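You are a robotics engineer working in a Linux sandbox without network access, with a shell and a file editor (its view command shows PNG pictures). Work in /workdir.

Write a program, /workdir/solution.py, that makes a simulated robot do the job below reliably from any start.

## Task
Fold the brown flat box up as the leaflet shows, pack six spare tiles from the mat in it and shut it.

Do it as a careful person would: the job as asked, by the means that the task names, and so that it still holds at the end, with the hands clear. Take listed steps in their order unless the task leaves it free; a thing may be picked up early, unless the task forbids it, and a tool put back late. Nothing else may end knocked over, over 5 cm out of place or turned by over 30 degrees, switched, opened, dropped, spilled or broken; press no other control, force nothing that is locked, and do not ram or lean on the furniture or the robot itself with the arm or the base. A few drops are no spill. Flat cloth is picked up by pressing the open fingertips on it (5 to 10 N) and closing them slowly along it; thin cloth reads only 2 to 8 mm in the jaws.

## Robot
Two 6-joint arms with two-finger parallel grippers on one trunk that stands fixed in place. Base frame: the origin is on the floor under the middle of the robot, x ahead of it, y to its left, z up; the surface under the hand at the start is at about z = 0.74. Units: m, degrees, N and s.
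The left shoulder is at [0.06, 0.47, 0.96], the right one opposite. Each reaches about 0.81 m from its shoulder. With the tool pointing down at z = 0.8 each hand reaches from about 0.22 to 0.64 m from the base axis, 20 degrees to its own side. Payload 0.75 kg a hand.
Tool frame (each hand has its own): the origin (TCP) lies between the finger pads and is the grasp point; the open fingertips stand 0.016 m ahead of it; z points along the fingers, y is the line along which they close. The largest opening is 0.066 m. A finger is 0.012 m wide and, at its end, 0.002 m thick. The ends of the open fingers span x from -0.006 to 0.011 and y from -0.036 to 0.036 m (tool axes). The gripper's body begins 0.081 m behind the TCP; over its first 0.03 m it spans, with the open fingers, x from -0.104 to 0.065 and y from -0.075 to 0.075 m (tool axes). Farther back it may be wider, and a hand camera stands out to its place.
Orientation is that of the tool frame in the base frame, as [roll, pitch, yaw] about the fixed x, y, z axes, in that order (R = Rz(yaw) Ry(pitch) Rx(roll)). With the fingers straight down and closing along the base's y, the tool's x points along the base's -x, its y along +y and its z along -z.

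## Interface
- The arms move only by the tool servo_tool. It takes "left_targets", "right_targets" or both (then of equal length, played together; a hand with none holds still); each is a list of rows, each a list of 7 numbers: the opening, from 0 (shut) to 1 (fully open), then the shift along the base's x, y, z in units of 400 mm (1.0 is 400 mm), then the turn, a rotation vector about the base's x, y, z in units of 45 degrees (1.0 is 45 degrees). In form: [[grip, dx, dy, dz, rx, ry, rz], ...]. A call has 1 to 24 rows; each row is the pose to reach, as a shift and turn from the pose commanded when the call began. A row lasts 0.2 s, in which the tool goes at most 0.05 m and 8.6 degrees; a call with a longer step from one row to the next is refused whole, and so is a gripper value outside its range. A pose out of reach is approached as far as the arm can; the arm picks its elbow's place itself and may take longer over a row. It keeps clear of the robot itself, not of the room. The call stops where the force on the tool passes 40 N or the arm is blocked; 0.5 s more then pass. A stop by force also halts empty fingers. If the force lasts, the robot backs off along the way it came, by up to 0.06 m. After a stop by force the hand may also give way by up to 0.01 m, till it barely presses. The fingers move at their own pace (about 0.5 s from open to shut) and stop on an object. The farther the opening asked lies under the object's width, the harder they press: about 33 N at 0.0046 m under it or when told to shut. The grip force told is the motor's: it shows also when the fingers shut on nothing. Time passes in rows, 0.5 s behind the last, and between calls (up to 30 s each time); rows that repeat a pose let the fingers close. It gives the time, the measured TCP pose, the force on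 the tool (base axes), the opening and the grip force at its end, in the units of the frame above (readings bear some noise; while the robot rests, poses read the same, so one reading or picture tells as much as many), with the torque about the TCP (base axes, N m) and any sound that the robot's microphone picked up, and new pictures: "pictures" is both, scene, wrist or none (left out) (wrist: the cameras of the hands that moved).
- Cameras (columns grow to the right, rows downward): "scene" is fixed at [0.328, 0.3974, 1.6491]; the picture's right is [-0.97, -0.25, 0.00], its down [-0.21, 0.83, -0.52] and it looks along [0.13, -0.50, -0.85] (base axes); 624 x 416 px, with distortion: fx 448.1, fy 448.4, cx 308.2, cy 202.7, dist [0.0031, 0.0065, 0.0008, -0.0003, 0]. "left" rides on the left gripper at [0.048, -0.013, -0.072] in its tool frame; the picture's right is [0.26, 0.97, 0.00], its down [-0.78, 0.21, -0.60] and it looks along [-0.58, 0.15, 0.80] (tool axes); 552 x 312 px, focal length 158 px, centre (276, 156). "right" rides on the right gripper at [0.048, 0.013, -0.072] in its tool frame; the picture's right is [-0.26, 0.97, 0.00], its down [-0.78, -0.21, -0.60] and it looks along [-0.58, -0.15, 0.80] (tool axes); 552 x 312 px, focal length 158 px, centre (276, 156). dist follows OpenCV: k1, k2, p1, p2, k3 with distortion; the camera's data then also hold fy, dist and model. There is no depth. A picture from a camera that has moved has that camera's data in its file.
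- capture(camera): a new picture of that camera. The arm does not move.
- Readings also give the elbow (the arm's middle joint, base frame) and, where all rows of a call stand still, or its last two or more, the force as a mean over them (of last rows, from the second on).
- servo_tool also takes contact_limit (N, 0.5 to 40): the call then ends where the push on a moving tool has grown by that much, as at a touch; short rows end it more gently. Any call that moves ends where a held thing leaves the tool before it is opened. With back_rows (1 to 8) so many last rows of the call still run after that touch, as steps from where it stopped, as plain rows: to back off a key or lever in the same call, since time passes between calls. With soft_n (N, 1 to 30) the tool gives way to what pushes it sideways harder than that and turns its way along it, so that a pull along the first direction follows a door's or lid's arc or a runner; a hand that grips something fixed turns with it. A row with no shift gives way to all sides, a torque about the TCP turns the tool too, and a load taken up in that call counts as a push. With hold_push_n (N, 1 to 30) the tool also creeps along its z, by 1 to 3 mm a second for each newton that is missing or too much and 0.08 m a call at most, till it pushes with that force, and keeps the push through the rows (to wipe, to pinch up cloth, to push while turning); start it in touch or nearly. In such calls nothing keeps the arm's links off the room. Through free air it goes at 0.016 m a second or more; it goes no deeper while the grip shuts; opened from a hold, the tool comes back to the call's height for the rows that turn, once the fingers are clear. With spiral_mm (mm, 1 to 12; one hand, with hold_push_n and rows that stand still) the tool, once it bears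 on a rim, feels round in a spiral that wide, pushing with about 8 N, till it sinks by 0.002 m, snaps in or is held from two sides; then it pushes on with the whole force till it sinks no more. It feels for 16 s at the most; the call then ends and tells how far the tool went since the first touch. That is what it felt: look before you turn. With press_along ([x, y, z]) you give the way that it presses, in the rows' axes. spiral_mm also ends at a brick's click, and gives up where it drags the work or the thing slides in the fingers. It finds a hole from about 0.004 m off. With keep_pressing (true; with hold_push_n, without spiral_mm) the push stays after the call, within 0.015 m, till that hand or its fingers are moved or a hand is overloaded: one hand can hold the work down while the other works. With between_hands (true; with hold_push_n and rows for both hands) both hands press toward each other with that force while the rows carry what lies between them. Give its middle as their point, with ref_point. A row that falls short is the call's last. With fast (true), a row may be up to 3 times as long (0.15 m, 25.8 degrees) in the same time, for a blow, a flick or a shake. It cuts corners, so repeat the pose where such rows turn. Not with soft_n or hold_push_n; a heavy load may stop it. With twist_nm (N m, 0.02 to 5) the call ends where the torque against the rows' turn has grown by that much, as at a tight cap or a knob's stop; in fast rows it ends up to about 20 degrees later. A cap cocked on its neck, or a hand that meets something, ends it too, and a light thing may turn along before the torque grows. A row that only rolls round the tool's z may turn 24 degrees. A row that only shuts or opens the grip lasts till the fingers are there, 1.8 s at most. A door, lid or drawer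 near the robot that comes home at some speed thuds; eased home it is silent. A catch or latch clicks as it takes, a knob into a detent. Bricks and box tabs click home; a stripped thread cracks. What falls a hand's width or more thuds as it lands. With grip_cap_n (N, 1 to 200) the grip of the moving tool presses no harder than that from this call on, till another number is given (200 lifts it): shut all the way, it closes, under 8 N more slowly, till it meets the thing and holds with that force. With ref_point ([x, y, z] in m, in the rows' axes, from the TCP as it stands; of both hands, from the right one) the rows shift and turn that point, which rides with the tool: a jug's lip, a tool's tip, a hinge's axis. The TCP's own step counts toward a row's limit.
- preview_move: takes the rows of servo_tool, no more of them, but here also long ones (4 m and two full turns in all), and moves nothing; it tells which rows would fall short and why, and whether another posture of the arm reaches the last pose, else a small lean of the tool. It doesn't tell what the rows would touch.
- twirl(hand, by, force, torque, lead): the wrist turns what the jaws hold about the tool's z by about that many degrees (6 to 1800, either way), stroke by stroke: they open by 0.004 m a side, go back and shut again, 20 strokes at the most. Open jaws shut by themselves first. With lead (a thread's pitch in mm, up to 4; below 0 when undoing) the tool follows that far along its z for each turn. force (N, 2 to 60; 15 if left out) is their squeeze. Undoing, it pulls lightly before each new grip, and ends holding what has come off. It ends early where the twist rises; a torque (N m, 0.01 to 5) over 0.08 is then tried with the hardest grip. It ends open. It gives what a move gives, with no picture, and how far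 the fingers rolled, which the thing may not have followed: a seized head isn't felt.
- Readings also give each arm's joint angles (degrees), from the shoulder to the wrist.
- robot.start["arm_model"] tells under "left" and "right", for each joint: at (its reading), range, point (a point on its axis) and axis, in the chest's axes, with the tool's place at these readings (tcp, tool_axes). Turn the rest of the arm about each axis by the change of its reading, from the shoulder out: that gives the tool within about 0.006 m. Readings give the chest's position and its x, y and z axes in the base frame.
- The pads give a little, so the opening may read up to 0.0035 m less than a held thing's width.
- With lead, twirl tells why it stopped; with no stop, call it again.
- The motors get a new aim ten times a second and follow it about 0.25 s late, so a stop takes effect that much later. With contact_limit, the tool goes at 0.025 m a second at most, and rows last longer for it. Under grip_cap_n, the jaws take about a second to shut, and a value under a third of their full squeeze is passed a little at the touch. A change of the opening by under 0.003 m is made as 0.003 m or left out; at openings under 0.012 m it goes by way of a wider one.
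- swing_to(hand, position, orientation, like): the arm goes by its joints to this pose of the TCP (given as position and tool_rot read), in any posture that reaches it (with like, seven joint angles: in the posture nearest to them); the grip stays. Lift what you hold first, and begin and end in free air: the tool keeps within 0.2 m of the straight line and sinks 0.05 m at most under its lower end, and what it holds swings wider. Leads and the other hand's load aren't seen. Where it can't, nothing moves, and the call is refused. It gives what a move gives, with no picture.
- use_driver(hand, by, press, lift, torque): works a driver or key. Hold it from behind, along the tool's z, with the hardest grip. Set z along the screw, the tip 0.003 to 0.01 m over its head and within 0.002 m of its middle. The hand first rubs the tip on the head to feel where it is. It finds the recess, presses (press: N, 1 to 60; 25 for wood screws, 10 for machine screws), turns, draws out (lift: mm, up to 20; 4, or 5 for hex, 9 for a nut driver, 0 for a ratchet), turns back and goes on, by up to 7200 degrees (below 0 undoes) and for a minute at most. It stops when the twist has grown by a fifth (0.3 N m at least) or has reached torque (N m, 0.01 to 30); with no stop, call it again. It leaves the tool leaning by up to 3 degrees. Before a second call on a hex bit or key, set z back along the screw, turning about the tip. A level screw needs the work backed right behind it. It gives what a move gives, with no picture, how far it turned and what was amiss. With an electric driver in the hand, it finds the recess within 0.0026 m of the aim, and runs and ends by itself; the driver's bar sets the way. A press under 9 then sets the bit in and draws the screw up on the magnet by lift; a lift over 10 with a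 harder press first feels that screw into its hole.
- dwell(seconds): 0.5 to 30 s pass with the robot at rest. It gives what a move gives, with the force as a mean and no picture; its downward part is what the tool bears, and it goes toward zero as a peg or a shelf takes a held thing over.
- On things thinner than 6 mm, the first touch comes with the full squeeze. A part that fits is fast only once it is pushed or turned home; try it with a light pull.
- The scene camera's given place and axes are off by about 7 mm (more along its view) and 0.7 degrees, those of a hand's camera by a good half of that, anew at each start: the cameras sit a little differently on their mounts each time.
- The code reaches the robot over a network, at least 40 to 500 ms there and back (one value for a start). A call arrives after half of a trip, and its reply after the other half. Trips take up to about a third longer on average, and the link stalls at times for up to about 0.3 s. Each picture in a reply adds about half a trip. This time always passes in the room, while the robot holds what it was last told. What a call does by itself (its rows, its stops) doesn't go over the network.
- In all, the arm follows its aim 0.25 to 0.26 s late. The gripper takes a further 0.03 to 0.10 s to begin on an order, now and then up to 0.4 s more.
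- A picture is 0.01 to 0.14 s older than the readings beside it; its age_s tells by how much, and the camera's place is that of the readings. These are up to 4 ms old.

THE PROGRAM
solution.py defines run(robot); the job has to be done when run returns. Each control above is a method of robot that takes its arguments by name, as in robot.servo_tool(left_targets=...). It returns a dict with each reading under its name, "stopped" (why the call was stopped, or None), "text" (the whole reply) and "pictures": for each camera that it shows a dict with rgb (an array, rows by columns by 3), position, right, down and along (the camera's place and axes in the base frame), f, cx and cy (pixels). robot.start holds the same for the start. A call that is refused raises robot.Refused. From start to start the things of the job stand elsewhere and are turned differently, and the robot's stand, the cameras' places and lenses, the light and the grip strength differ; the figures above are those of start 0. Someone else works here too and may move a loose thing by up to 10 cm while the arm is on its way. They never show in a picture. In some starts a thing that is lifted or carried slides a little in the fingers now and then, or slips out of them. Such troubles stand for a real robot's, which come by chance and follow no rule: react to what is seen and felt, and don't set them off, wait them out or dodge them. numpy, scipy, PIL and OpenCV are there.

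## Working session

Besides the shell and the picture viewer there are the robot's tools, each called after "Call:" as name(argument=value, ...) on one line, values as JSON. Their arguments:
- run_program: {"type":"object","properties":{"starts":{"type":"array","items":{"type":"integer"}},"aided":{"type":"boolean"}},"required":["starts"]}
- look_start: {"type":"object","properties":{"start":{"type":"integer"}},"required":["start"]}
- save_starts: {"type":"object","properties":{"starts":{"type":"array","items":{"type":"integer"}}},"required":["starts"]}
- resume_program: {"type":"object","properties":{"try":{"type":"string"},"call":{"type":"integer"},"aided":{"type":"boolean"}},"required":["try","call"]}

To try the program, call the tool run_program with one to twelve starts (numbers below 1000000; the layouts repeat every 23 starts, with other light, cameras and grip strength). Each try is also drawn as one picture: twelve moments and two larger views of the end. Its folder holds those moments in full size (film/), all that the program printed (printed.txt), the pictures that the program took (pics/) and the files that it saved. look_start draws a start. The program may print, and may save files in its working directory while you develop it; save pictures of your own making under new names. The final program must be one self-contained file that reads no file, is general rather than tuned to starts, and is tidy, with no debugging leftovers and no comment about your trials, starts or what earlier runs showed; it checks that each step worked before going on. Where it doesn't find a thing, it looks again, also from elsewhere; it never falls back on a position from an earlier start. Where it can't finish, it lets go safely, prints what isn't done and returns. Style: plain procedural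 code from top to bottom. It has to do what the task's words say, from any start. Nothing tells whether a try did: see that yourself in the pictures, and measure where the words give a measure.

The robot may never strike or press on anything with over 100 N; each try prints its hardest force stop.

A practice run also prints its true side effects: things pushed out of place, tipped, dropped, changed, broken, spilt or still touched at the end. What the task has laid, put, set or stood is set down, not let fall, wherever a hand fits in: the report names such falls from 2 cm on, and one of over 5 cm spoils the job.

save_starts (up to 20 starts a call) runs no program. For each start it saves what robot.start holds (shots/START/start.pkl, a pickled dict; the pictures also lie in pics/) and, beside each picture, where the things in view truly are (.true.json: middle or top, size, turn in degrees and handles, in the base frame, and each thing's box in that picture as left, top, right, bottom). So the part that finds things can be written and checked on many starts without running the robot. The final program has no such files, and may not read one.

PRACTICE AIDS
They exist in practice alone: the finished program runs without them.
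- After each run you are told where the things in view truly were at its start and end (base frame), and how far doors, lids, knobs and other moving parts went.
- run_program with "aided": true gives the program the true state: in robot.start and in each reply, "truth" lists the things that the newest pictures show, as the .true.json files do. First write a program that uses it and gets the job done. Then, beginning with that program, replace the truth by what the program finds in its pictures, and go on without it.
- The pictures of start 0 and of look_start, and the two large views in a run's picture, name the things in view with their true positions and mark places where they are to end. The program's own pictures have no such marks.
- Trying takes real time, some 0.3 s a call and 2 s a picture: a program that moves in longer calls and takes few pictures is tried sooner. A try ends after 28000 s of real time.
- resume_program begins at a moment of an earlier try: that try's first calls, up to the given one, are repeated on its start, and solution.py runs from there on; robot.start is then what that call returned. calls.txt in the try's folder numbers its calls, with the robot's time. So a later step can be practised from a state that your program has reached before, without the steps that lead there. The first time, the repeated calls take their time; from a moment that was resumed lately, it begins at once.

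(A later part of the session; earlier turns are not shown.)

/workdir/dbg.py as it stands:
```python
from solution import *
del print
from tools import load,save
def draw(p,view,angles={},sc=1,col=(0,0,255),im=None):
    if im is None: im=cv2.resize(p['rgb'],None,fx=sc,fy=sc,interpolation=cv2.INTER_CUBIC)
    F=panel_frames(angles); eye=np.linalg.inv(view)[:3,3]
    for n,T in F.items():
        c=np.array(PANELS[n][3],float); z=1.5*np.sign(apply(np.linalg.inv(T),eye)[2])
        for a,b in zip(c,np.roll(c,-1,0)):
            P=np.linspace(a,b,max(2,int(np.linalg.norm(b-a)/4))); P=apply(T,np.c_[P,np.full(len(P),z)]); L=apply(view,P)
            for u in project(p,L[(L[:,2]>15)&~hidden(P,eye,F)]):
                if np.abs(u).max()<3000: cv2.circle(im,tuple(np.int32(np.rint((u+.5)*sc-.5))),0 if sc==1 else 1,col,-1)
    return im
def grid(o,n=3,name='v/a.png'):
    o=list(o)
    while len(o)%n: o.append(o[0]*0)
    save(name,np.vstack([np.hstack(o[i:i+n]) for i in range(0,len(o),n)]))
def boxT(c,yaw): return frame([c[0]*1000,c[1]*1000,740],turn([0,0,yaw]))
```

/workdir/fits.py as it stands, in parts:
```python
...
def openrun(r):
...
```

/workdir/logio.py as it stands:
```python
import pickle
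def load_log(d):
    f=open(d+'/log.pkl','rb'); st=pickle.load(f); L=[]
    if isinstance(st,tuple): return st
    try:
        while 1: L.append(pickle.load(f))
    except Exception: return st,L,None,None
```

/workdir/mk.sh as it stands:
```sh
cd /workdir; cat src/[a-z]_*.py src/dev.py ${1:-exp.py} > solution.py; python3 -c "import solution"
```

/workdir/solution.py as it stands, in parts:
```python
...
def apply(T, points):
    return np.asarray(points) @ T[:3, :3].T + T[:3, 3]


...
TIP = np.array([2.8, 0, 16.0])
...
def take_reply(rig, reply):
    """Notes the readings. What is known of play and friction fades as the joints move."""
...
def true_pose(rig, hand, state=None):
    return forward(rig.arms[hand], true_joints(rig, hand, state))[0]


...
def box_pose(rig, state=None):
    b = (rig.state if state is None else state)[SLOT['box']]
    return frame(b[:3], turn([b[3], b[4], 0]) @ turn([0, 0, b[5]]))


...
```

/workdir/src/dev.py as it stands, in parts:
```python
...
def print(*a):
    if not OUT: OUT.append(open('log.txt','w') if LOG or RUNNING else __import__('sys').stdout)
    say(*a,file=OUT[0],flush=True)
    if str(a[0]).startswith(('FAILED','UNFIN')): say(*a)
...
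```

```bash
cd /workdir && sed -n '/STEP 13/,$p' runs/105_start516/log.txt | grep -v '^   miss' | cut -c1-250 | head -110; grep -h "MISHAP.*left the tool" runs/*/log.txt | sed 's/.*stopped in //' | cut -c1-22 | sort | uniq -c
```

```text
MARK 1022 STEP 13 shutting the lid t2060
1032 t2083 moved F [ 0  0 -3] gap 62.0/0 tip [100  -6  83]  box[-14  -5]+1 t0
1041 t2108 held F [ 1  4 18] gap 2.4/33 tip [-102  -24   27]  box[-17   1]-4 t0
1052 t2128 pinch F [-1  0  0] gap 2.4/15 tip [ -1 263  19] tuck=64(75) box[-13   2]-2 t0
1056 t2136 lifted F [-4  2 -3] gap 2.4/15 tip [ -3 102 194] tuck=52(75) lid=10(0) bearL=88(83) box[-14   2]-2 t0
1059 t2144 rest F [ 1  1 -3] gap 40.4/0 tip [ -6 212 168] tuck=60(63) bearL=84(83) box[-12   2]+0 t0
1068 t2166 leaned F [-4  3  0] gap 66.0/0 tip [107  13 122] bearL=90(83) box[-13  -2]+0 t0
1077 t2185 left off F [-2  2  0] gap 66.0/0 tip [106  13 122] wingL=62(60) lid=33(35) tuck=60(60) box[-11  -3]-1 t0
1081 t2191 wings 54 55 F [ 0  7 -3] gap 0.0/25 tip [-110    5  116] wingL=66(60) box[-12  -2]-1 t0
1084 t2194 wings 54 75 F [-3  6 -2] gap 0.0/25 tip [-107    2  115] wingR=76(73) wingL=72(60) box[-12  -2]-1 t0
1089 t2199 wings 54 92 F [-6  7  0] gap 0.0/25 tip [-101    1  115] wingL=94(60) wingR=106(73) box[-13  -1]-1 t0
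1094 t2205 wings 47 92 F [-5 -7  3] gap 0.0/25 tip [-98  -7 107] lid=41(35) box[-15  -3]-1 t0
1097 t2208 wings 40 92 F [-4  2  3] gap 0.0/24 tip [-97 -14  94] lid=48(35) box[-16  -3]-1 t0
1100 t2212 e33 0.3 F [-5 -1  1] gap 0.0/25 tip [-97 -19  81] lid=55(35) box[-16  -4]-1 t0
1104 t2218 e19 F [ 0  1 -3] gap 0.0/24 tip [-133  -20   89] wingR=87(87) wingL=87(87) lid=70(69) box[-17  -4]-1 t0
MISHAP 1104 sabotage 2
   FIX 1120 wingR 73 60
   FIX 1120 tuck 60 77
[(0.0, 0, 0, 0.43), (-3.7, 37, -1, 0.55), (5.1, 51, 8, 0.64), (6.9, 47, 21, 0.67), (15.5, 51, 41, 0.76), (15.6, 53, 40, 0.77), (9.6, 91, 70, 0.75), (5.2, 95, 84, 0.66), (4.8, 90, 86, 0.66)]
1120 t2264 lid seen 53 40 F [-4 -2 -1] gap 66.0/0 tip [101 -74 129] wingR=73(60) tuck=60(77) lid=40(40) box[-13  -6]+0 t0
  call 1128 stopped in row 6 (right hand): the force on the tool passed its limit at 43 N (the readings are from after the stop); the commanded pose is now the measured one
MISHAP 1128 a move was cut short: stopped in row 6 (right hand): the force on the tool passed its limit at 43 N (the readings are from after the stop); the commanded pose is now the measured one
   FIX 1138 lid 54 30
   FIX 1138 back 19 42
   FIX 1139 lid 54 30
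   FIX 1139 back 19 42
   FIX 1142 wingR 72 60
   FIX 1142 back 19 46
[(-0.9, 24, -8, 0.57), (-0.6, 30, 2, 0.58), (18.4, 49, 16, 0.79), (18.8, 46, 22, 0.8), (18.5, 41, 31, 0.8), (2.8, 57, 48, 0.63), (9.5, 91, 70, 0.74), (12.0, 87, 86, 0.76), (5.9, 90, 88, 0.67)]
1142 t2320 lid seen 46 22 F [ 0  0 -3] gap 66.0/0 tip [101 -70 128] tuck=73(70) back=19(46) box[-9 -3]+1 t0
   FIX 1145 back 19 46
   FIX 1145 lid 54 23
   FIX 1152 back 19 46
   FIX 1152 lid 54 23
1152 t2340 moved F [ 0  0 -3] gap 62.0/0 tip [99  7 80] wingR=72(71) lid=54(23) box[-10  -5]-1 t0
1163 t2368 held F [ 1  8 15] gap 1.6/33 tip [-102  -25   29] bearL=84(83) box[-12  -1]+0 t0
1172 t2387 leaned F [-3  2  0] gap 66.0/0 tip [104   8 121] wingR=66(70) wingL=62(66) box[-12   0]+1 t0
   FIX 1180 lid 86 34
1182 t2407 left off F [-2  1 -1] gap 66.0/0 tip [100 -10 121] wingL=62(64) tuck=73(80) bearL=86(83) lid=86(34) box[-19  11]-1 t0
1186 t2413 wings 54 55 F [ 0  1 -3] gap 0.0/26 tip [-110    6  118]  box[-19  11]-1 t0
1189 t2416 wings 54 75 F [ 1  7 -3] gap 0.0/25 tip [-106    2  116]  box[-19  11]-1 t0
1195 t2423 wings 54 92 F [-10   1   1] gap 0.0/26 tip [-106    5  117] wingL=68(64) wingR=68(70) box[-16  13]-1 t0
1201 t2430 wings 47 92 F [-15  -7  11] gap 0.0/25 tip [-108    3  107] wingL=63(64) wingR=63(70) lid=94(34) box[-14  11]-3 t0
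1207 t2437 wings 40 92 F [-16  -8  14] gap 0.0/26 tip [-111    0   95] wingL=51(64) wingR=51(70) lid=102(34) box[-13  10]-3 t0
1210 t2441 e33 5.0 F [-17   7  15] gap 0.0/25 tip [-113   -2   91] wingL=39(64) wingR=38(70) lid=106(34) box[-13  10]-3 t0
1214 t2447 e19 F [ 1  4 -3] gap 0.0/26 tip [-132  -24   89] wingR=20(87) wingL=19(87) lid=108(69) box[-14  18]+0 t0
   FIX 1218 lid 106 71
   FIX 1218 back 52 90
1222 t2465 left on F [-2 -6  1] gap 31.2/0 tip [  0 -58  81] lid=106(71) back=52(90) box[ 0 14]+0 t0
  call 1223 stopped in row 20 (right hand): the force on the tool passed its limit at 61 N (the readings are from after the stop); the commanded pose is now the measured one
MISHAP 1223 a move was cut short: stopped in row 20 (right hand): the force on the tool passed its limit at 61 N (the readings are from after the stop); the commanded pose is now the measured one
   FIX 1235 lid 69 45
   FIX 1235 wingL 35 60
   FIX 1235 wingR 42 53
   FIX 1236 lid 69 45
   FIX 1236 wingL 35 60
   FIX 1236 wingR 42 52
   FIX box 1236 [-28.8  -0.3] -1.342150353965451 (85, 0.6103866970136171)
   FIX 1240 tuck 73 60
   FIX 1240 lid 69 85
[(-20.3, 10, 2, 0.45), (-10.7, 35, -2, 0.52), (2.8, 48, 4, 0.6), (12.9, 44, 29, 0.67), (9.5, 40, 42, 0.64), (11.0, 51, 46, 0.65), (19.7, 89, 53, 0.78), (22.3, 90, 85, 0.83), (20.4, 90, 94, 0.74)]
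1240 t2513 lid seen 90 85 F [-4  2 -1] gap 66.0/0 tip [  27 -120  128] tuck=73(60) lid=69(85) box[-14  -4]+0 t0
   FIX 1250 lid 69 54
[(7.2, -8, -15, 0.6), (-14.3, 35, -2, 0.5), (8.5, 55, 6, 0.63), (12.1, 52, 27, 0.66), (9.6, 37, 47, 0.65), (9.2, 57, 44, 0.64), (16.2, 89, 54, 0.72), (4.8, 90, 81, 0.64), (16.0, 89, 86, 0.7)]
1250 t2542 lid seen 89 54 F [ 1  0 -3] gap 66.0/0 tip [  24 -132  130] tuck=73(67) lid=69(54) box[-10  -7]-1 t0
[(5.4, -10, -13, 0.59), (-11.8, 33, -1, 0.51), (1.5, 47, 10, 0.59), (6.0, 45, 17, 0.61), (4.6, 39, 43, 0.6), (9.0, 56, 45, 0.63), (16.5, 89, 54, 0.71), (17.4, 89, 76, 0.7), (15.6, 90, 85, 0.7)]
1251 t2542 lid seen 89 76 F [ 1  0 -3] gap 66.0/0 tip [  22 -130  130] tuck=73(70) lid=69(76) box[-7 -7]-2 t0
MISHAP 1254 the left hand cannot reach the work
   FIX 1261 lid 68 51
   FIX 1261 wingL 35 61
   FIX 1262 lid 68 51
   FIX 1262 wingL 35 61
   FIX box 1262 [-25.    1.1] 0.13806968959789856 (80, 0.7222910698090349)
   FIX 1265 lid 68 95
[(0.0, 0, 0, 0.43), (-11.6, 33, 0, 0.52), (11.8, 55, 10, 0.68), (18.2, 47, 28, 0.72), (18.3, 38, 44, 0.73), (11.1, 57, 46, 0.65), (16.1, 90, 74, 0.79), (13.6, 91, 86, 0.76), (21.1, 90, 95, 0.76)]
1265 t2586 lid seen 90 95 F [-4  2 -1] gap 66.0/0 tip [  31 -122  130] tuck=73(88) lid=68(95) box[-11  -6]+1 t0
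[(-18.3, 26, 2, 0.47), (-16.9, 32, -5, 0.48), (5.7, 54, 7, 0.62), (16.5, 45, 32, 0.7), (16.5, 37, 45, 0.71), (4.9, 61, 43, 0.61), (10.6, 89, 54, 0.67), (8.8, 89, 77, 0.74), (14.0, 90, 94, 0.7)]
1274 t2613 lid seen 37 45 F [-4  2 -2] gap 66.0/0 tip [  27 -136  133] tuck=73(72) box[-14  -7]+1 t0
[(7.1, -14, -8, 0.61), (-17.0, 36, -3, 0.48), (9.2, 52, 10, 0.64), (18.8, 43, 34, 0.71), (18.4, 37, 45, 0.71), (3.1, 59, 44, 0.59), (16.5, 90, 74, 0.79), (14.6, 89, 76, 0.78), (13.6, 89, 87, 0.68)]
1275 t2613 lid seen 43 34 F [-4  2 -2] gap 66.0/0 tip [  26 -136  134]  box[-14  -7]+0 t0
   FIX 1280 lid 68 34
   FIX 1280 back 18 43
   FIX 1287 lid 68 34
   FIX 1287 back 18 43
1287 t2646 moved F [ 0  0 -3] gap 62.0/0 tip [100  -1  82] wingR=42(38) lid=68(34) back=18(43) box[-13  -7]+1 t0
1298 t2673 held F [ 2 12 15] gap 2.4/33 tip [-101  -28   28]  box[-20   4]-4 t0
   FIX 1306 wingL 35 53
   FIX box 1306 [-22.    6.2] -2.2231677086354296 (67, 0.6442409409467167)
1308 t2700 leaned F [-3  1 -1] gap 66.0/0 tip [103   6 124] wingR=42(49) wingL=35(53) box[-22   6]-2 t0
   FIX 1316 lid 94 56
1318 t2720 left off F [-2  1 -2] gap 66.0/0 tip [101  12 125] wingL=35(41) lid=94(56) box[-17  -3]+0 t0
1322 t2726 wings 54 55 F [ 0  0 -3] gap 0.0/25 tip [-113    7  117] wingR=45(48) box[-17  -3]+0 t0
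1326 t2730 wings 54 75 F [ 0  6 -3] gap 0.0/24 tip [-104    3  116] wingR=50(48) lid=97(56) box[-15  -2]+1 t0
1329 t2733 wings 54 92 F [ 1  5 -4] gap 0.0/26 tip [-98   1 115] wingR=59(48) box[-10   3]+2 t0
1332 t2736 wings 47 92 F [ 1  5 -2] gap 0.0/26 tip [-98  -7 105] lid=102(56) box[-10   3]+2 t0
1335 t2739 wings 40 92 F [0 1 0] gap 0.0/26 tip [-98 -14  96] wingR=49(48) lid=108(56) box[-8  5]+2 t0
1338 t2742 e33 6.7 F [-3  0  2] gap 0.0/25 tip [-100  -18   88] wingR=40(48) lid=112(56) box[-7  6]+2 t0
MISHAP 1338 a wing of the lid rests on its side
   FIX 1352 lid 69 59
   FIX 1352 back 21 32
   FIX 1353 lid 69 60
   FIX 1353 back 21 31
   FIX 1356 wingR 47 60
   FIX 1356 lid 69 32
[(0.0, 0, 0, 0.43), (5.3, 34, -4, 0.63), (4.7, 43, 5, 0.62), (19.3, 52, 32, 0.75), (19.1, 43, 45, 0.76), (10.6, 63, 42, 0.66), (5.8, 91, 68, 0.59), (8.9, 93, 86, 0.66), (7.9, 91, 90, 0.64)]
1356 t2794 lid seen 52 32 F [-1  1 -2] gap 66.0/0 tip [ 92 -85 130] wingR=47(60) lid=69(32) box[-11  -8]+1 t0
   FIX 1360 wingR 47 60
   FIX 1360 lid 69 31
   FIX 1367 wingR 47 60
   FIX 1367 lid 68 31
      1 row 11 (right hand): t
      2 row 13 (left hand): th
      2 row 13 (right hand): t
      1 row 14 (right hand): t
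      1 row 20 (right hand): t
      3 row 3 (right hand): th
      2 row 5 (left hand): the
      3 row 5 (right hand): th
      1 row 6 (left hand): the
      5 row 6 (right hand): th
      1 row 7 (left hand): the
      4 row 7 (right hand): th
```

View /workdir/runs/105_start516/film.png

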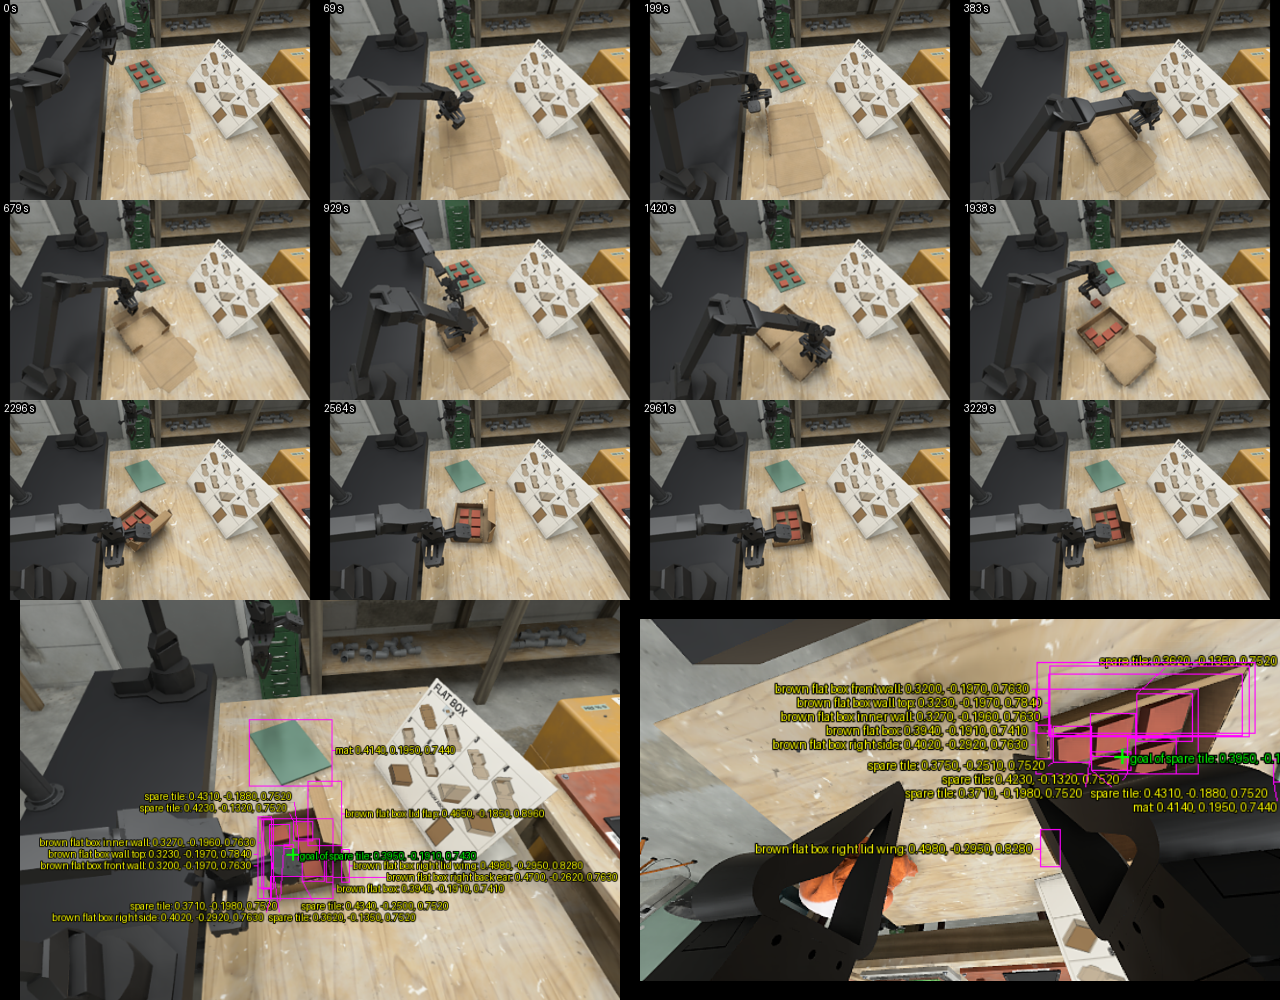

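```bash
cd /workdir && sh mk.sh && cat fits.py | head -40 && cat > /tmp/c1.py <<'EOF'
from fits import *
import sys
rig,L=openrun(sys.argv[1])
for e in L:
    if int(sys.argv[2])<=e['n']<=int(sys.argv[3]):
        if 'right_position' in e['r']:
            rig.state=e['state'].copy(); take_reply(rig,e['r'])
            T=np.linalg.inv(box_pose(rig))@true_pose(rig,'right')
            print(e['n'],e['name'],len(e['k'].get('right_targets',[])),'tip',apply(T,TIP).round(),'x',T[:3,0].round(2),'z',T[:3,2].round(2),'F',e['r']['right_force'],rig.state[[0,1,5]].round())
        else: print(e['n'],e['name'],e['k'])
EOF
PYTHONPATH=. python3 /tmp/c1.py runs/105_start516 1118 1130; cp solution.py dev_sol.py; ls runs/105_start516/pics | sed -n '1,3p'; cat span.py
```

```text
from logio import *
import sys,glob,pickle,types
from dbg import *
def openrun(r):
    run=r if '/' in str(r) else sorted(glob.glob('runs/%s*'%r if '_' in str(r) else 'runs/%03d_*'%int(r)))[-1] if r!='l' else sorted(glob.glob('runs/*'))[-1]
    if '/' in str(r): run=r
    st,L,s,c=load_log(run)
    if 'arm_model' not in st or 'pictures' not in st or len(st['pictures'])<3:
        rig=pickle.load(open(sorted(glob.glob(run+'/mark*.pkl'))[0],'rb'))
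    else: rig=set_up(types.SimpleNamespace(start=st))
    r=st
    for e in L:
        if 'left_position' in e['r']: r=e['r']
        e['prev']=r
    return rig,L
def restore(rig,e,after=False):
    take_reply(rig,e['prev']); rig.state=e['after' if after and 'after' in e else 'state'].copy()
    if e['cov'] is not None: rig.cov=e['cov'].astype(float)
if __name__=='__main__':
    rig,L=openrun(sys.argv[1]); want=[int(a) for a in sys.argv[2:]]; o=[]
    caps=[e for e in L if e['r'].get('pictures')]
    if not want: print([(e['n'],list(e['r']['pictures'])[0][0],e.get('fit') and '%d/%.2f'%e['fit']) for e in caps])
    for e in caps:
        if e['n'] in want:
            restore(rig,e,True)
            for cam,p in e['r']['pictures'].items():
                sc=1.5 if len(want)<=4 else 1
                im=draw(p,np.linalg.inv(camera_pose(rig,cam))@box_pose(rig),fold_angles(rig),sc)
                im=cv2.resize(im,(int(552*sc),int(312*sc)),interpolation=cv2.INTER_AREA); cv2.putText(im,'%d %s'%(e['n'],e.get('fit') and '%d/%.2f'%e['fit']),(3,18),0,.6,(0,0,255),2); o.append(im)
    if o: grid(o,2 if len(want)<=4 else 3)
000_left.json
000_left.png
000_right.json
import glob,os,sys
from PIL import Image, ImageDraw
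ims=[]
n=lambda f:int(os.path.basename(f).split('_')[0])
d=sys.argv[1]; a,b=map(int,sys.argv[2:4])
for f in sorted(glob.glob(d+'/pics/*.png'),key=n):
    if a<=n(f)<=b:
        im=Image.open(f).convert('RGB').resize((460,260),Image.LANCZOS); ImageDraw.Draw(im).text((4,248),os.path.basename(f),fill=(255,255,0)); ims.append(im)
ims=ims[:28]
W=Image.new('RGB',(460*4,260*((len(ims)+3)//4)))
for i,im in enumerate(ims): W.paste(im,(460*(i%4),260*(i//4)))
W.save('/tmp/a.png')Traceback (most recent call last):
  File "/tmp/c1.py", line 1, in <module>
    from fits import *
  File "/workdir/fits.py", line 3, in <module>
    from dbg import *
  File "/workdir/dbg.py", line 1, in <module>
    from solution import *
  File "/workdir/solution.py", line 10, in <module>
    import cv2
ModuleNotFoundError: No module named 'cv2'
```

```bash
cd /workdir && cp /tmp/c1.py c1.py && python3 c1.py runs/105_start516 1118 1130; python3 fits.py 105_start516 1120 1127 1142 1240
```

```text
1118 servo_tool 15 tip [ 95. -80. 127.] x [ 0.8 -0.6  0. ] z [-0. -0. -1.] F [2.5, 3.3, -0.4] [ 347. -169. -140.]
1119 servo_tool 1 tip [ 96. -80. 129.] x [ 0.8 -0.6 -0. ] z [-0.  0. -1.] F [1.9, 4.3, -1.3] [ 347. -169. -140.]
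1120 capture {'camera': 'right'}
1121 servo_tool 20 tip [106.   2.  78.] x [ 0. -1. -0.] z [ 0.  0. -1.] F [0.0, 0.7, 3.0] [ 347. -163. -142.]
1122 servo_tool 1 tip [103.  -0.  80.] x [-0. -1.  0.] z [ 0. -0. -1.] F [-1.5, -2.6, 0.7] [ 347. -163. -142.]
1123 servo_tool 1 tip [100.  -0.  80.] x [ 0. -1.  0.] z [-0. -0. -1.] F [-2.0, -2.4, 0.0] [ 347. -163. -142.]
1124 capture {'camera': 'right'}
1125 servo_tool 4 tip [99.  2. 30.] x [-0. -1. -0.] z [-0.  0. -1.] F [-6.2, -2.0, 22.1] [ 349. -163. -142.]
1126 servo_tool 1 tip [99. -1. 30.] x [-0. -1. -0.] z [-0.  0. -1.] F [-7.5, -3.8, 26.0] [ 349. -163. -142.]
1127 servo_tool 1 tip [99. -1. 30.] x [-0. -1. -0.] z [-0.  0. -1.] F [-8.8, -4.3, 25.8] [ 349. -163. -142.]
1128 servo_tool 6 tip [100.  -2.  29.] x [-0. -1. -0.] z [-0.  0. -1.] F [-3.0, 0.8, 4.6] [ 349. -163. -142.]
1129 servo_tool 0 tip [100.  -2.  29.] x [-0. -1. -0.] z [-0.  0. -1.] F [-1.5, -0.2, 3.3] [ 349. -163. -142.]
1130 servo_tool 4 tip [96. -2. 29.] x [-0. -1. -0.] z [-0.  0. -1.] F [-6.4, -1.4, 25.9] [ 349. -163. -142.]
```

View /tmp/a.png

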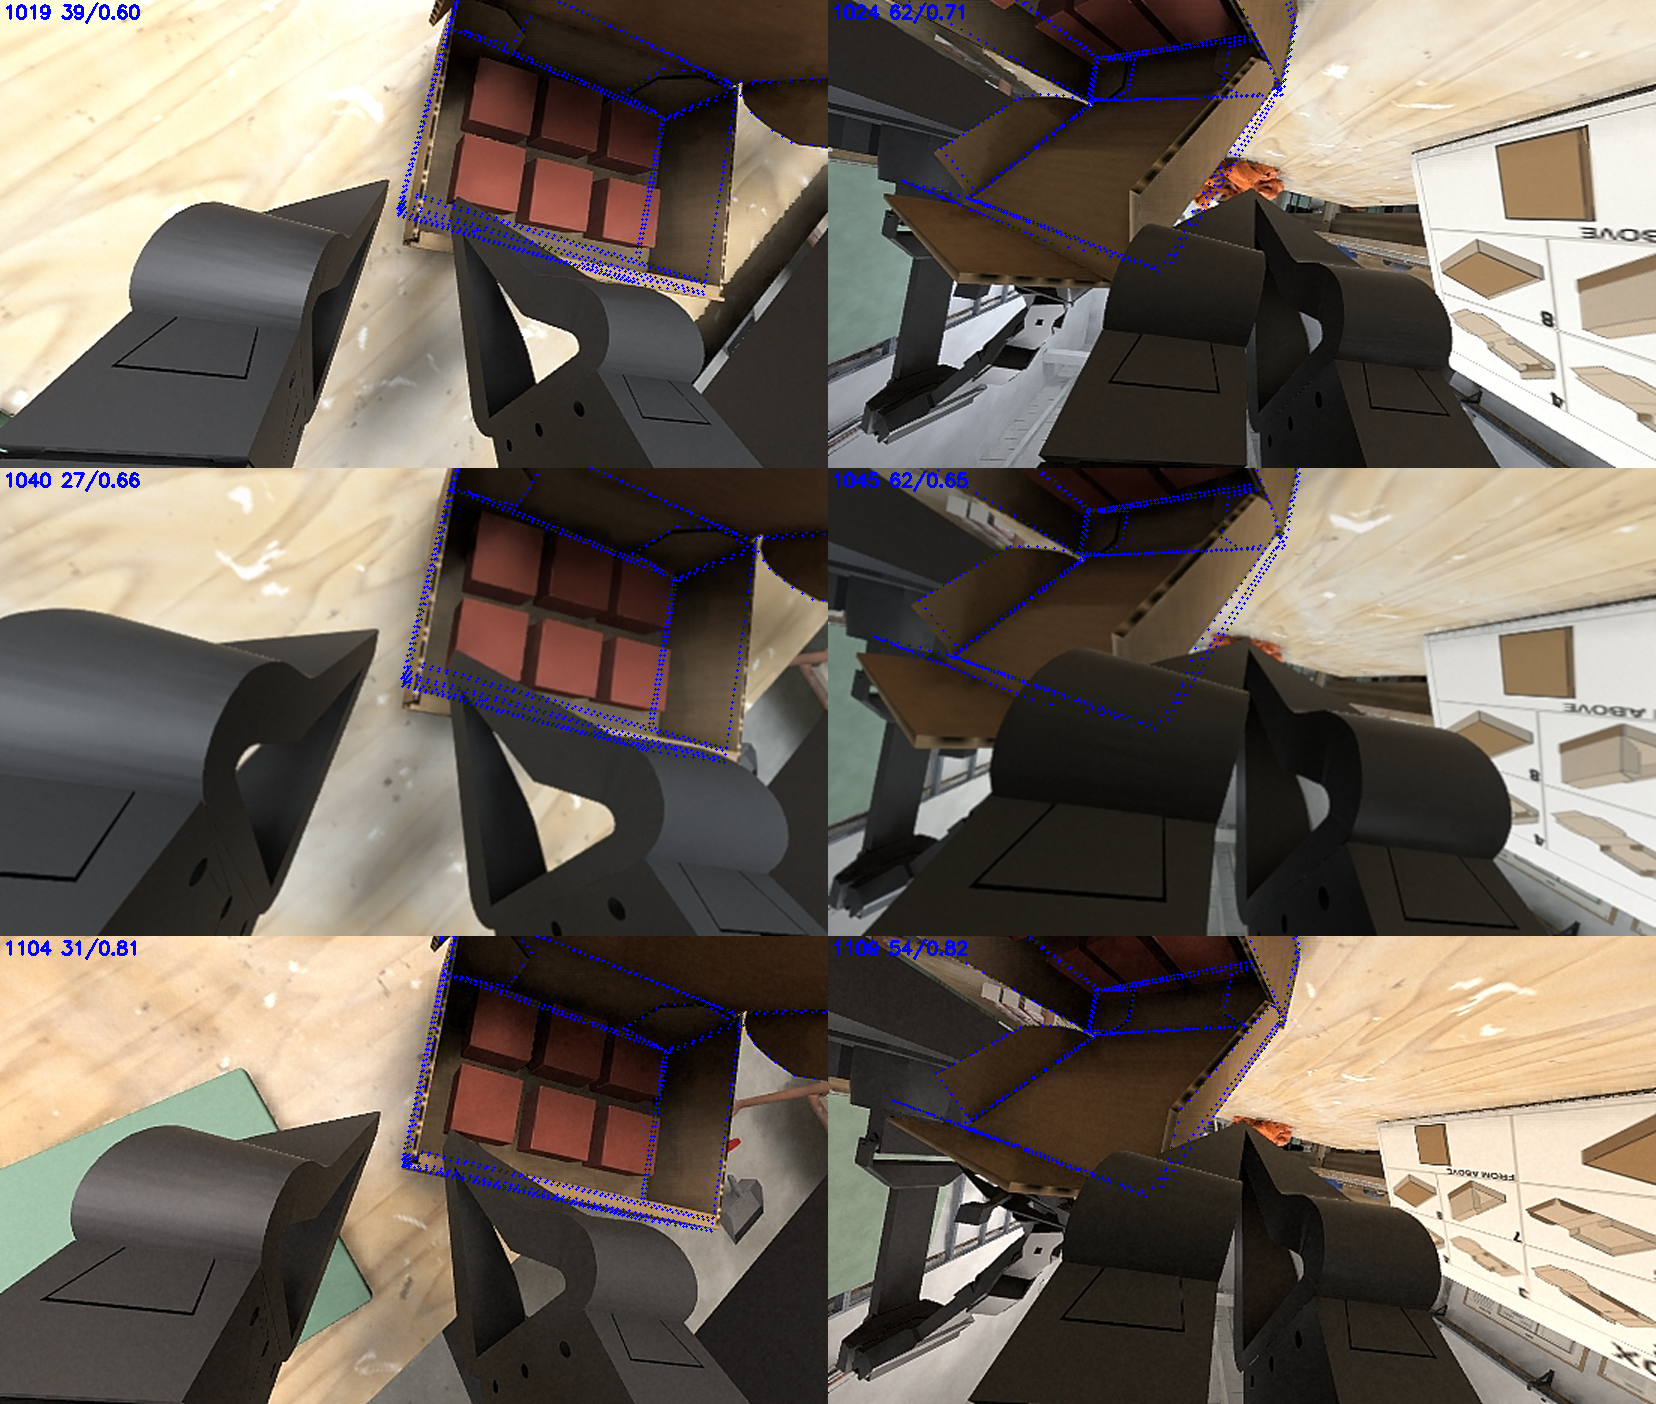

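```bash
cd /workdir && cat dbg.py | head -40; sed -n 1,279p src/a_vis.py
```

```text
from solution import *
del print
from tools import load,save
def draw(p,view,angles={},sc=1,col=(0,0,255),im=None):
    if im is None: im=cv2.resize(p['rgb'],None,fx=sc,fy=sc,interpolation=cv2.INTER_CUBIC)
    F=panel_frames(angles); eye=np.linalg.inv(view)[:3,3]
    for n,T in F.items():
        c=np.array(PANELS[n][3],float); z=1.5*np.sign(apply(np.linalg.inv(T),eye)[2])
        for a,b in zip(c,np.roll(c,-1,0)):
            P=np.linspace(a,b,max(2,int(np.linalg.norm(b-a)/4))); P=apply(T,np.c_[P,np.full(len(P),z)]); L=apply(view,P)
            for u in project(p,L[(L[:,2]>15)&~hidden(P,eye,F)]):
                if np.abs(u).max()<3000: cv2.circle(im,tuple(np.int32(np.rint((u+.5)*sc-.5))),0 if sc==1 else 1,col,-1)
    return im
def grid(o,n=3,name='v/a.png'):
    o=list(o)
    while len(o)%n: o.append(o[0]*0)
    save(name,np.vstack([np.hstack(o[i:i+n]) for i in range(0,len(o),n)]))
def boxT(c,yaw): return frame([c[0]*1000,c[1]*1000,740],turn([0,0,yaw]))
"""Folds a flat mailer box up, packs six tiles in it and shuts its lid. Lengths are in mm and angles in degrees.

A Kalman filter tracks the box's pose, its fold angles and the errors of the arms and cameras; it is fed by fitting the
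box's edges and creases to pictures. The job's steps are listed in STEPS, at the end.
"""
import re
from contextlib import suppress
from types import SimpleNamespace

import cv2
import numpy as np
from scipy.ndimage import gaussian_filter1d
from scipy.spatial.transform import Rotation

# ---------------------------------------------------------------- the box's shape
MM = 0.001
THICK = 3.0


def turn(vector):
    return Rotation.from_rotvec(np.radians(vector)).as_matrix()


def frame(place=(0, 0, 0), axes=None):
    T = np.eye(4)
    T[:3, 3] = place
    if axes is not None:
        T[:3, :3] = axes
    return T


def given_frame(position, axes):
    """A frame from the robot's way of giving it: a position in metres and three axes."""
    return frame(np.array(position) / MM, Rotation.from_matrix(np.array(axes).T).as_matrix())


def apply(T, points):
    return np.asarray(points) @ T[:3, :3].T + T[:3, 3]


def mirrored(half):
    return half + [(-x, y) for x, y in half[::-1]]


# name: parent, hinge point, hinge axis, outline on the flat blank. The box's y points to its lid.
# 'fear' and 'bear' are a side's front and back ear; R and L are right and left.
PANELS = {
    'base': (None, None, None, mirrored([(101.5, -74), (101.5, 74)])),
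    'front': ('base', (0, -74), (-1, 0), mirrored([(101.5, -117.2), (101.5, -74)])),
    'rim': ('front', (0, -117.2), (-1, 0), mirrored([(97.5, -124), (97.5, -117.2)])),
    'inner': ('rim', (0, -124), (-1, 0), mirrored([(95.5, -165), (97.5, -124)])),
    'back': ('base', (0, 74), (1, 0), mirrored([(101.5, 74), (101.5, 117.3)])),
    'lid': ('back', (0, 117.3), (1, 0), mirrored([(96.9, 117.3), (96.9, 255.3)])),
    'tuck': ('lid', (0, 255.3), (1, 0), mirrored([(93, 255.3), (81, 289.5)])),
}
for _s, _n in ((1, 'R'), (-1, 'L')):
    for _k, _p, _at, _ax, _o in (
            ('side', 'base', (101.5, 0), (0, -_s), [(101.5, -70.7), (145, -70.7), (145, 70.7), (101.5, 70.7)]),
            ('fear', 'side' + _n, (124, -70.7), (-1, 0), [(104.7, -125), (133, -125), (142, -107), (142, -70.7), (104.7, -70.7)]),
            ('bear', 'side' + _n, (124, 70.7), (1, 0), [(105, 70.7), (143.5, 70.7), (143.5, 101), (133, 120.5), (105, 120.5)]),
            ('wing', 'lid', (96.9, 186), (0, -_s), [(96.9, 123), (105, 126.5), (115, 137), (124.5, 152), (130, 163), (130, 235), (96.9, 249)])):
        PANELS[_k + _n] = (_p, (_s * _at[0], _at[1]), _ax, [(_s * x, y) for x, y in _o][::_s])
NAMES = list(PANELS)


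def panel_frames(angles):
    """Each panel's frame in the box frame (mm; origin on the table under the middle of the base)."""
    out = {}
    for name, (parent, at, axis, _) in PANELS.items():
        if parent is None:
            out[name] = frame((0, 0, THICK / 2))
        else:
            R = turn(np.array([*axis, 0.0]) * angles.get(name, 0.0))
            out[name] = out[parent] @ frame(np.array([*at, 0]) - R @ [*at, 0], R)
    return out


def on_hinge(name, point):
    parent, at, axis, outline = PANELS[name]
    if parent is None:
        return False
    along = np.array(outline) @ axis
    off = (np.array(outline) - at) @ (axis[1], -axis[0])
    span = along[np.abs(off) < 0.1]
    return abs((point - at) @ (axis[1], -axis[0])) < 0.1 and span.min() <= point @ axis <= span.max()


def build_pieces(length=14.0):
    """Cuts the outlines into short pieces: rows of panel, is a crease, middle (x, y), way (x, y) and half length."""
    rows = []
    for index, (name, (parent, at, axis, outline)) in enumerate(PANELS.items()):
        corners = np.array(outline, float)
        for a, b in zip(corners, np.roll(corners, -1, 0)):
            size = np.linalg.norm(b - a)
            count = int(round(size / length))
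            for k in range(count):
                middle = a + (b - a) * (k + 0.5) / count
                if any(on_hinge(c, middle) for c in PANELS if PANELS[c][0] == name):
                    continue
                way = (b - a) / size
                rows.append([index, on_hinge(name, middle), *middle, *way, 0.4 * size / count])
    return np.array(rows)


PIECES = build_pieces()


# ---------------------------------------------------------------- pictures
def project(picture, local):
    """Pixels of points given in the camera's frame."""
    depth = np.maximum(local[..., 2], 1e-3)
    x, y = local[..., 0] / depth, local[..., 1] / depth
    if picture.get('dist') is not None:
        k1, k2, p1, p2, k3 = picture['dist']
        r = np.minimum(x * x + y * y, 2.0)
        s = 1 + k1 * r + k2 * r * r + k3 * r ** 3
        x, y = x * s + 2 * p1 * x * y + p2 * (r + 2 * x * x), y * s + p1 * (r + 2 * y * y) + 2 * p2 * x * y
    return np.stack([picture['cx'] + picture['f'] * x, picture['cy'] + picture.get('fy', picture['f']) * y], -1) - 0.5


def camera_frame(picture):
    return given_frame(picture['position'], [picture['right'], picture['down'], picture['along']])


def clear_of_robot(picture):
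    """Where the picture shows something other than the black robot."""
    soft = cv2.GaussianBlur(picture['rgb'].astype(np.float32), (0, 0), 1.2) + 3
    grey, warmth = soft.mean(2), np.log(soft[..., 0] / soft[..., 2])
    dark = (grey < 0.45 * np.percentile(grey, 85)) & (warmth < min(np.median(warmth[grey < np.percentile(grey, 12)]), 0.45) + 0.2)
    block = np.ones((7, 7), np.uint8)
    return cv2.dilate(cv2.morphologyEx(dark.astype(np.uint8), cv2.MORPH_OPEN, block), block) == 0


def redness(picture):
    """About 0.45 on tiles, -0.3 on the mat and 0 elsewhere; then where the picture is clear of the robot."""
    L = np.log(cv2.GaussianBlur(picture['rgb'].astype(np.float32), (0, 0), 0.8) + 12)
    red, clear = L[..., 0] - 1.5 * L[..., 1] + 0.5 * L[..., 2], clear_of_robot(picture)
    return np.dstack([red - np.median(red[clear]), clear]).astype(np.float32)


def prepare(picture):
    """Log colours, then where neither the robot nor a tile is in the way."""
    red = redness(picture)
    tiles = cv2.morphologyEx((red[..., 0] > 0.25).astype(np.uint8), cv2.MORPH_OPEN, np.ones((3, 3), np.uint8))
    free = red[..., 1] * (cv2.dilate(tiles, np.ones((7, 7), np.uint8)) == 0)
    return np.dstack([np.log(picture['rgb'] + 10.0), free]).astype(np.float32)


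def hidden(points, eye, frames):
    """Which points (box frame) lie behind a panel as seen from the eye."""
    out = np.zeros(len(points), bool)
    for name, T in frames.items():
        back = np.linalg.inv(T)
        p, e = apply(back, points), apply(back, eye)
        crossing = (p[:, 2] * e[2] < 0) & (np.abs(p[:, 2]) > 2.2)
        hit = p[:, :2] + (e[:2] - p[:, :2]) * (p[:, 2] / np.where(crossing, p[:, 2] - e[2], 1))[:, None]
        corners = np.array(PANELS[name][3], float)
        ways = np.roll(corners, -1, 0) - corners
        ways /= np.linalg.norm(ways, axis=1)[:, None]
        inside = ways[:, 0] * (hit[:, None, 1] - corners[:, 1]) - ways[:, 1] * (hit[:, None, 0] - corners[:, 0])
        out |= crossing & (inside > -2).all(1)
    return out


def piece_places(frames):
    """Each piece's middle, its way and its panel's normal in the box frame."""
    T = np.array([frames[n] for n in NAMES])[PIECES[:, 0].astype(int)]
    middle, way = (np.einsum('nij,nj->ni', T[:, :3, :2], flat) for flat in (PIECES[:, 2:4], PIECES[:, 4:6]))
    return middle + T[:, :3, 3], way, T[:, :3, 2]


def line_evidence(picture, image, view, angles, panels, reach):
    """For each visible piece of a crease or edge: how much the picture looks like it, at offsets across it."""
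    frames = panel_frames(angles)
    eye = np.linalg.inv(view)[:3, 3]
    index, crease, flat = PIECES[:, 0].astype(int), PIECES[:, 1] > 0, np.pad(PIECES[:, 2:4], ((0, 0), (0, 1)))
    middle, way, up = piece_places(frames)
    outward = np.cross(way, up)
    sight = eye - middle
    distance = np.linalg.norm(sight, axis=1)
    sight /= distance[:, None]
    facing = np.sign((sight * up).sum(1))
    pixels = lambda p: project(picture, apply(view, p))
    centre = pixels(middle)
    along = pixels(middle + way) - centre
    across = along[:, ::-1] * (1, -1) / np.maximum(np.linalg.norm(along, axis=1), 1e-9)[:, None]
    spread = ((pixels(middle + outward) - centre) * across).sum(1)
    across *= np.where(spread < 0, -1, 1)[:, None]
    spread = np.abs(spread)
    rim = np.abs(((pixels(middle + up) - centre) * across).sum(1)) * THICK * ((sight * outward).sum(1) > 0)
    band = ~crease & (rim > 0.8)
    flat[:, 2] = np.where(band, 0, facing * THICK / 2)
    middle = middle + up * flat[:, 2:]
    centre = pixels(middle)
    depth = apply(view, middle)[:, 2]
    height, width = image.shape[:2]
    keep = ((depth > 15) & (centre > 3).all(1) & (centre < (width - 4, height - 4)).all(1)
            & ~hidden(middle, eye, frames) & np.isin(NAMES, panels)[index] & (band | (spread > 0.25)))
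    step = np.maximum(0.5, 0.5 * picture['f'] / np.maximum(depth, 15))
    half = int(reach / 0.5) + 12
    offsets = np.arange(-half, half + 1)
    grid = (centre[keep, None, None] + along[keep, None, None] * (PIECES[keep, 6, None] * np.linspace(-1, 1, 9))[:, None, :, None]
            + across[keep, None, None] * (step[keep, None] * offsets)[:, :, None, None]).astype(np.float32)
    if not keep.any():
        return None
    strips = cv2.remap(image, grid.reshape(len(grid), -1, 2), None, cv2.INTER_LINEAR).reshape(len(grid), -1, 9, 4)
    bent = np.array([abs(angles.get(n, 0)) > 12 for n in NAMES])[index]
    scores = []
    for samples, is_crease, is_bent, is_band, px, wide, thick in zip(strips, crease[keep], bent[keep], band[keep], step[keep], spread[keep], rim[keep]):
        strip, grain = samples.mean(1), samples[..., :3].mean(2).std(1)
        grey = strip[:, :3].mean(1)
        sigma = max(0.9 / px, 1.0)
        score = np.linalg.norm(gaussian_filter1d(strip[:, :3], sigma, axis=0, order=1), axis=1) * sigma / 0.08
        if is_crease:
            sigma = max(1.9 * wide, 1.0) / px
            score = np.maximum(gaussian_filter1d(grey, sigma, order=2, truncate=6) * sigma ** 2 / 0.02, is_bent * 0.6 * score)
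        elif is_band:
            sigma = max(0.5 * thick, 0.8) / px
            score = gaussian_filter1d(grey - 1.5 * grain, sigma, order=2, truncate=6) * sigma ** 2 / 0.1
        seen = cv2.erode(strip[:, 3:], np.ones((2 * int(2 * sigma) + 1, 1), np.uint8))[:, 0] > 0.99
        score = np.maximum(score, 0)
        scores.append(np.where(seen, score / np.sqrt(1 + score ** 2), np.nan))
    return dict(index=index[keep], flat=flat[keep], centre=centre[keep], across=across[keep], step=step[keep],
                score=np.array(scores), offsets=offsets)


def piece_offsets(picture, view, angles, found):
    """How many steps across its line each piece lies from where its evidence was sampled."""
    frames = panel_frames(angles)
    T = np.array([view @ frames[n] for n in NAMES])[found['index']]
    local = np.einsum('nij,nj->ni', T[:, :3, :3], found['flat']) + T[:, :3, 3]
    return ((project(picture, local) - found['centre']) * found['across']).sum(1) / found['step']


def fit_lines(picture, image, model, panels, covariance, reach=24.0):
    """The parameters at which model(parameters) = (view, angles) suits the picture best.
    Their prior has zero mean and this covariance."""
    count = len(covariance)
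    prior = np.linalg.inv(covariance)
    x = np.zeros(count)
    rng = np.random.default_rng(0)
    for stage, span in enumerate((reach, min(reach, 10.0), 4.0)):
        found = line_evidence(picture, image, *model(x), panels, span)
        if found is None:
            return None
        steps = 0.02 * np.sqrt(np.diag(covariance))
        J = np.array([piece_offsets(picture, *model(x + e), found) / e.sum() for e in np.diag(steps)]).T
        offsets, seen = found['offsets'], ~np.isnan(found['score'])
        score = np.where(seen, found['score'], 0.15)
        rows = np.arange(len(J))
        tries = np.zeros((1, count))
        for blur in ((7, 5, 3, 2), (4, 2.5, 1.5), (1.5, 1))[stage]:
            smooth = gaussian_filter1d(score, blur, axis=1, mode='constant', cval=0.15)
            smooth = smooth - gaussian_filter1d(score, 3 * blur + 4, axis=1, mode='constant', cval=0.15) * 0.7
            local = np.linalg.inv(prior + J.T @ J / len(J) * count / (2.0 * blur) ** 2)
            if stage == 0 and len(tries) == 1:
                tries = rng.multivariate_normal(-x, 1.5 * covariance, 4000)
            for _ in range(3):
                parents = tries[rng.integers(len(tries), size=1200)]
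                scatter = rng.multivariate_normal(np.zeros(count), local, 1200) * rng.uniform(0.2, 1, (1200, 1))
                tries = np.vstack([tries, parents + scatter])
                at = np.clip(np.rint(tries @ J.T).astype(int) - offsets[0], 0, len(offsets) - 1)
                value = smooth[rows, at].sum(1) - 0.12 * np.einsum('ni,ij,nj->n', tries + x, prior, tries + x)
                tries = tries[np.argsort(-value)[:40 if stage == 0 else 12]]
        dx = tries[0]
        if stage == 2:
            for width in (3, 2.5, 2, 2):
                belief = np.where(seen, score, 0) ** 4 * np.exp(-0.5 * ((offsets - (J @ dx)[:, None]) / width) ** 2)
                mass = belief.sum(1)
                peak = (belief * offsets).sum(1) / (mass + 1e-9)
                weight = mass / (mass + 0.15) / 1.5 ** 2
                information = (J.T * weight) @ J
                dx = np.linalg.solve(prior + information, (J.T * weight) @ peak - prior @ x)
        x = x + dx
    at = np.clip(np.rint(J @ dx).astype(int) - offsets[0], 0, len(offsets) - 1)
    usable = seen[rows, at]
    return dict(x=x, spread=np.linalg.inv(prior + information), used=int(usable.sum()), index=found['index'],
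                quality=float(score[rows, at][usable].mean()) if usable.any() else 0.0,
                hit=np.where(usable, score[rows, at], np.nan))
```

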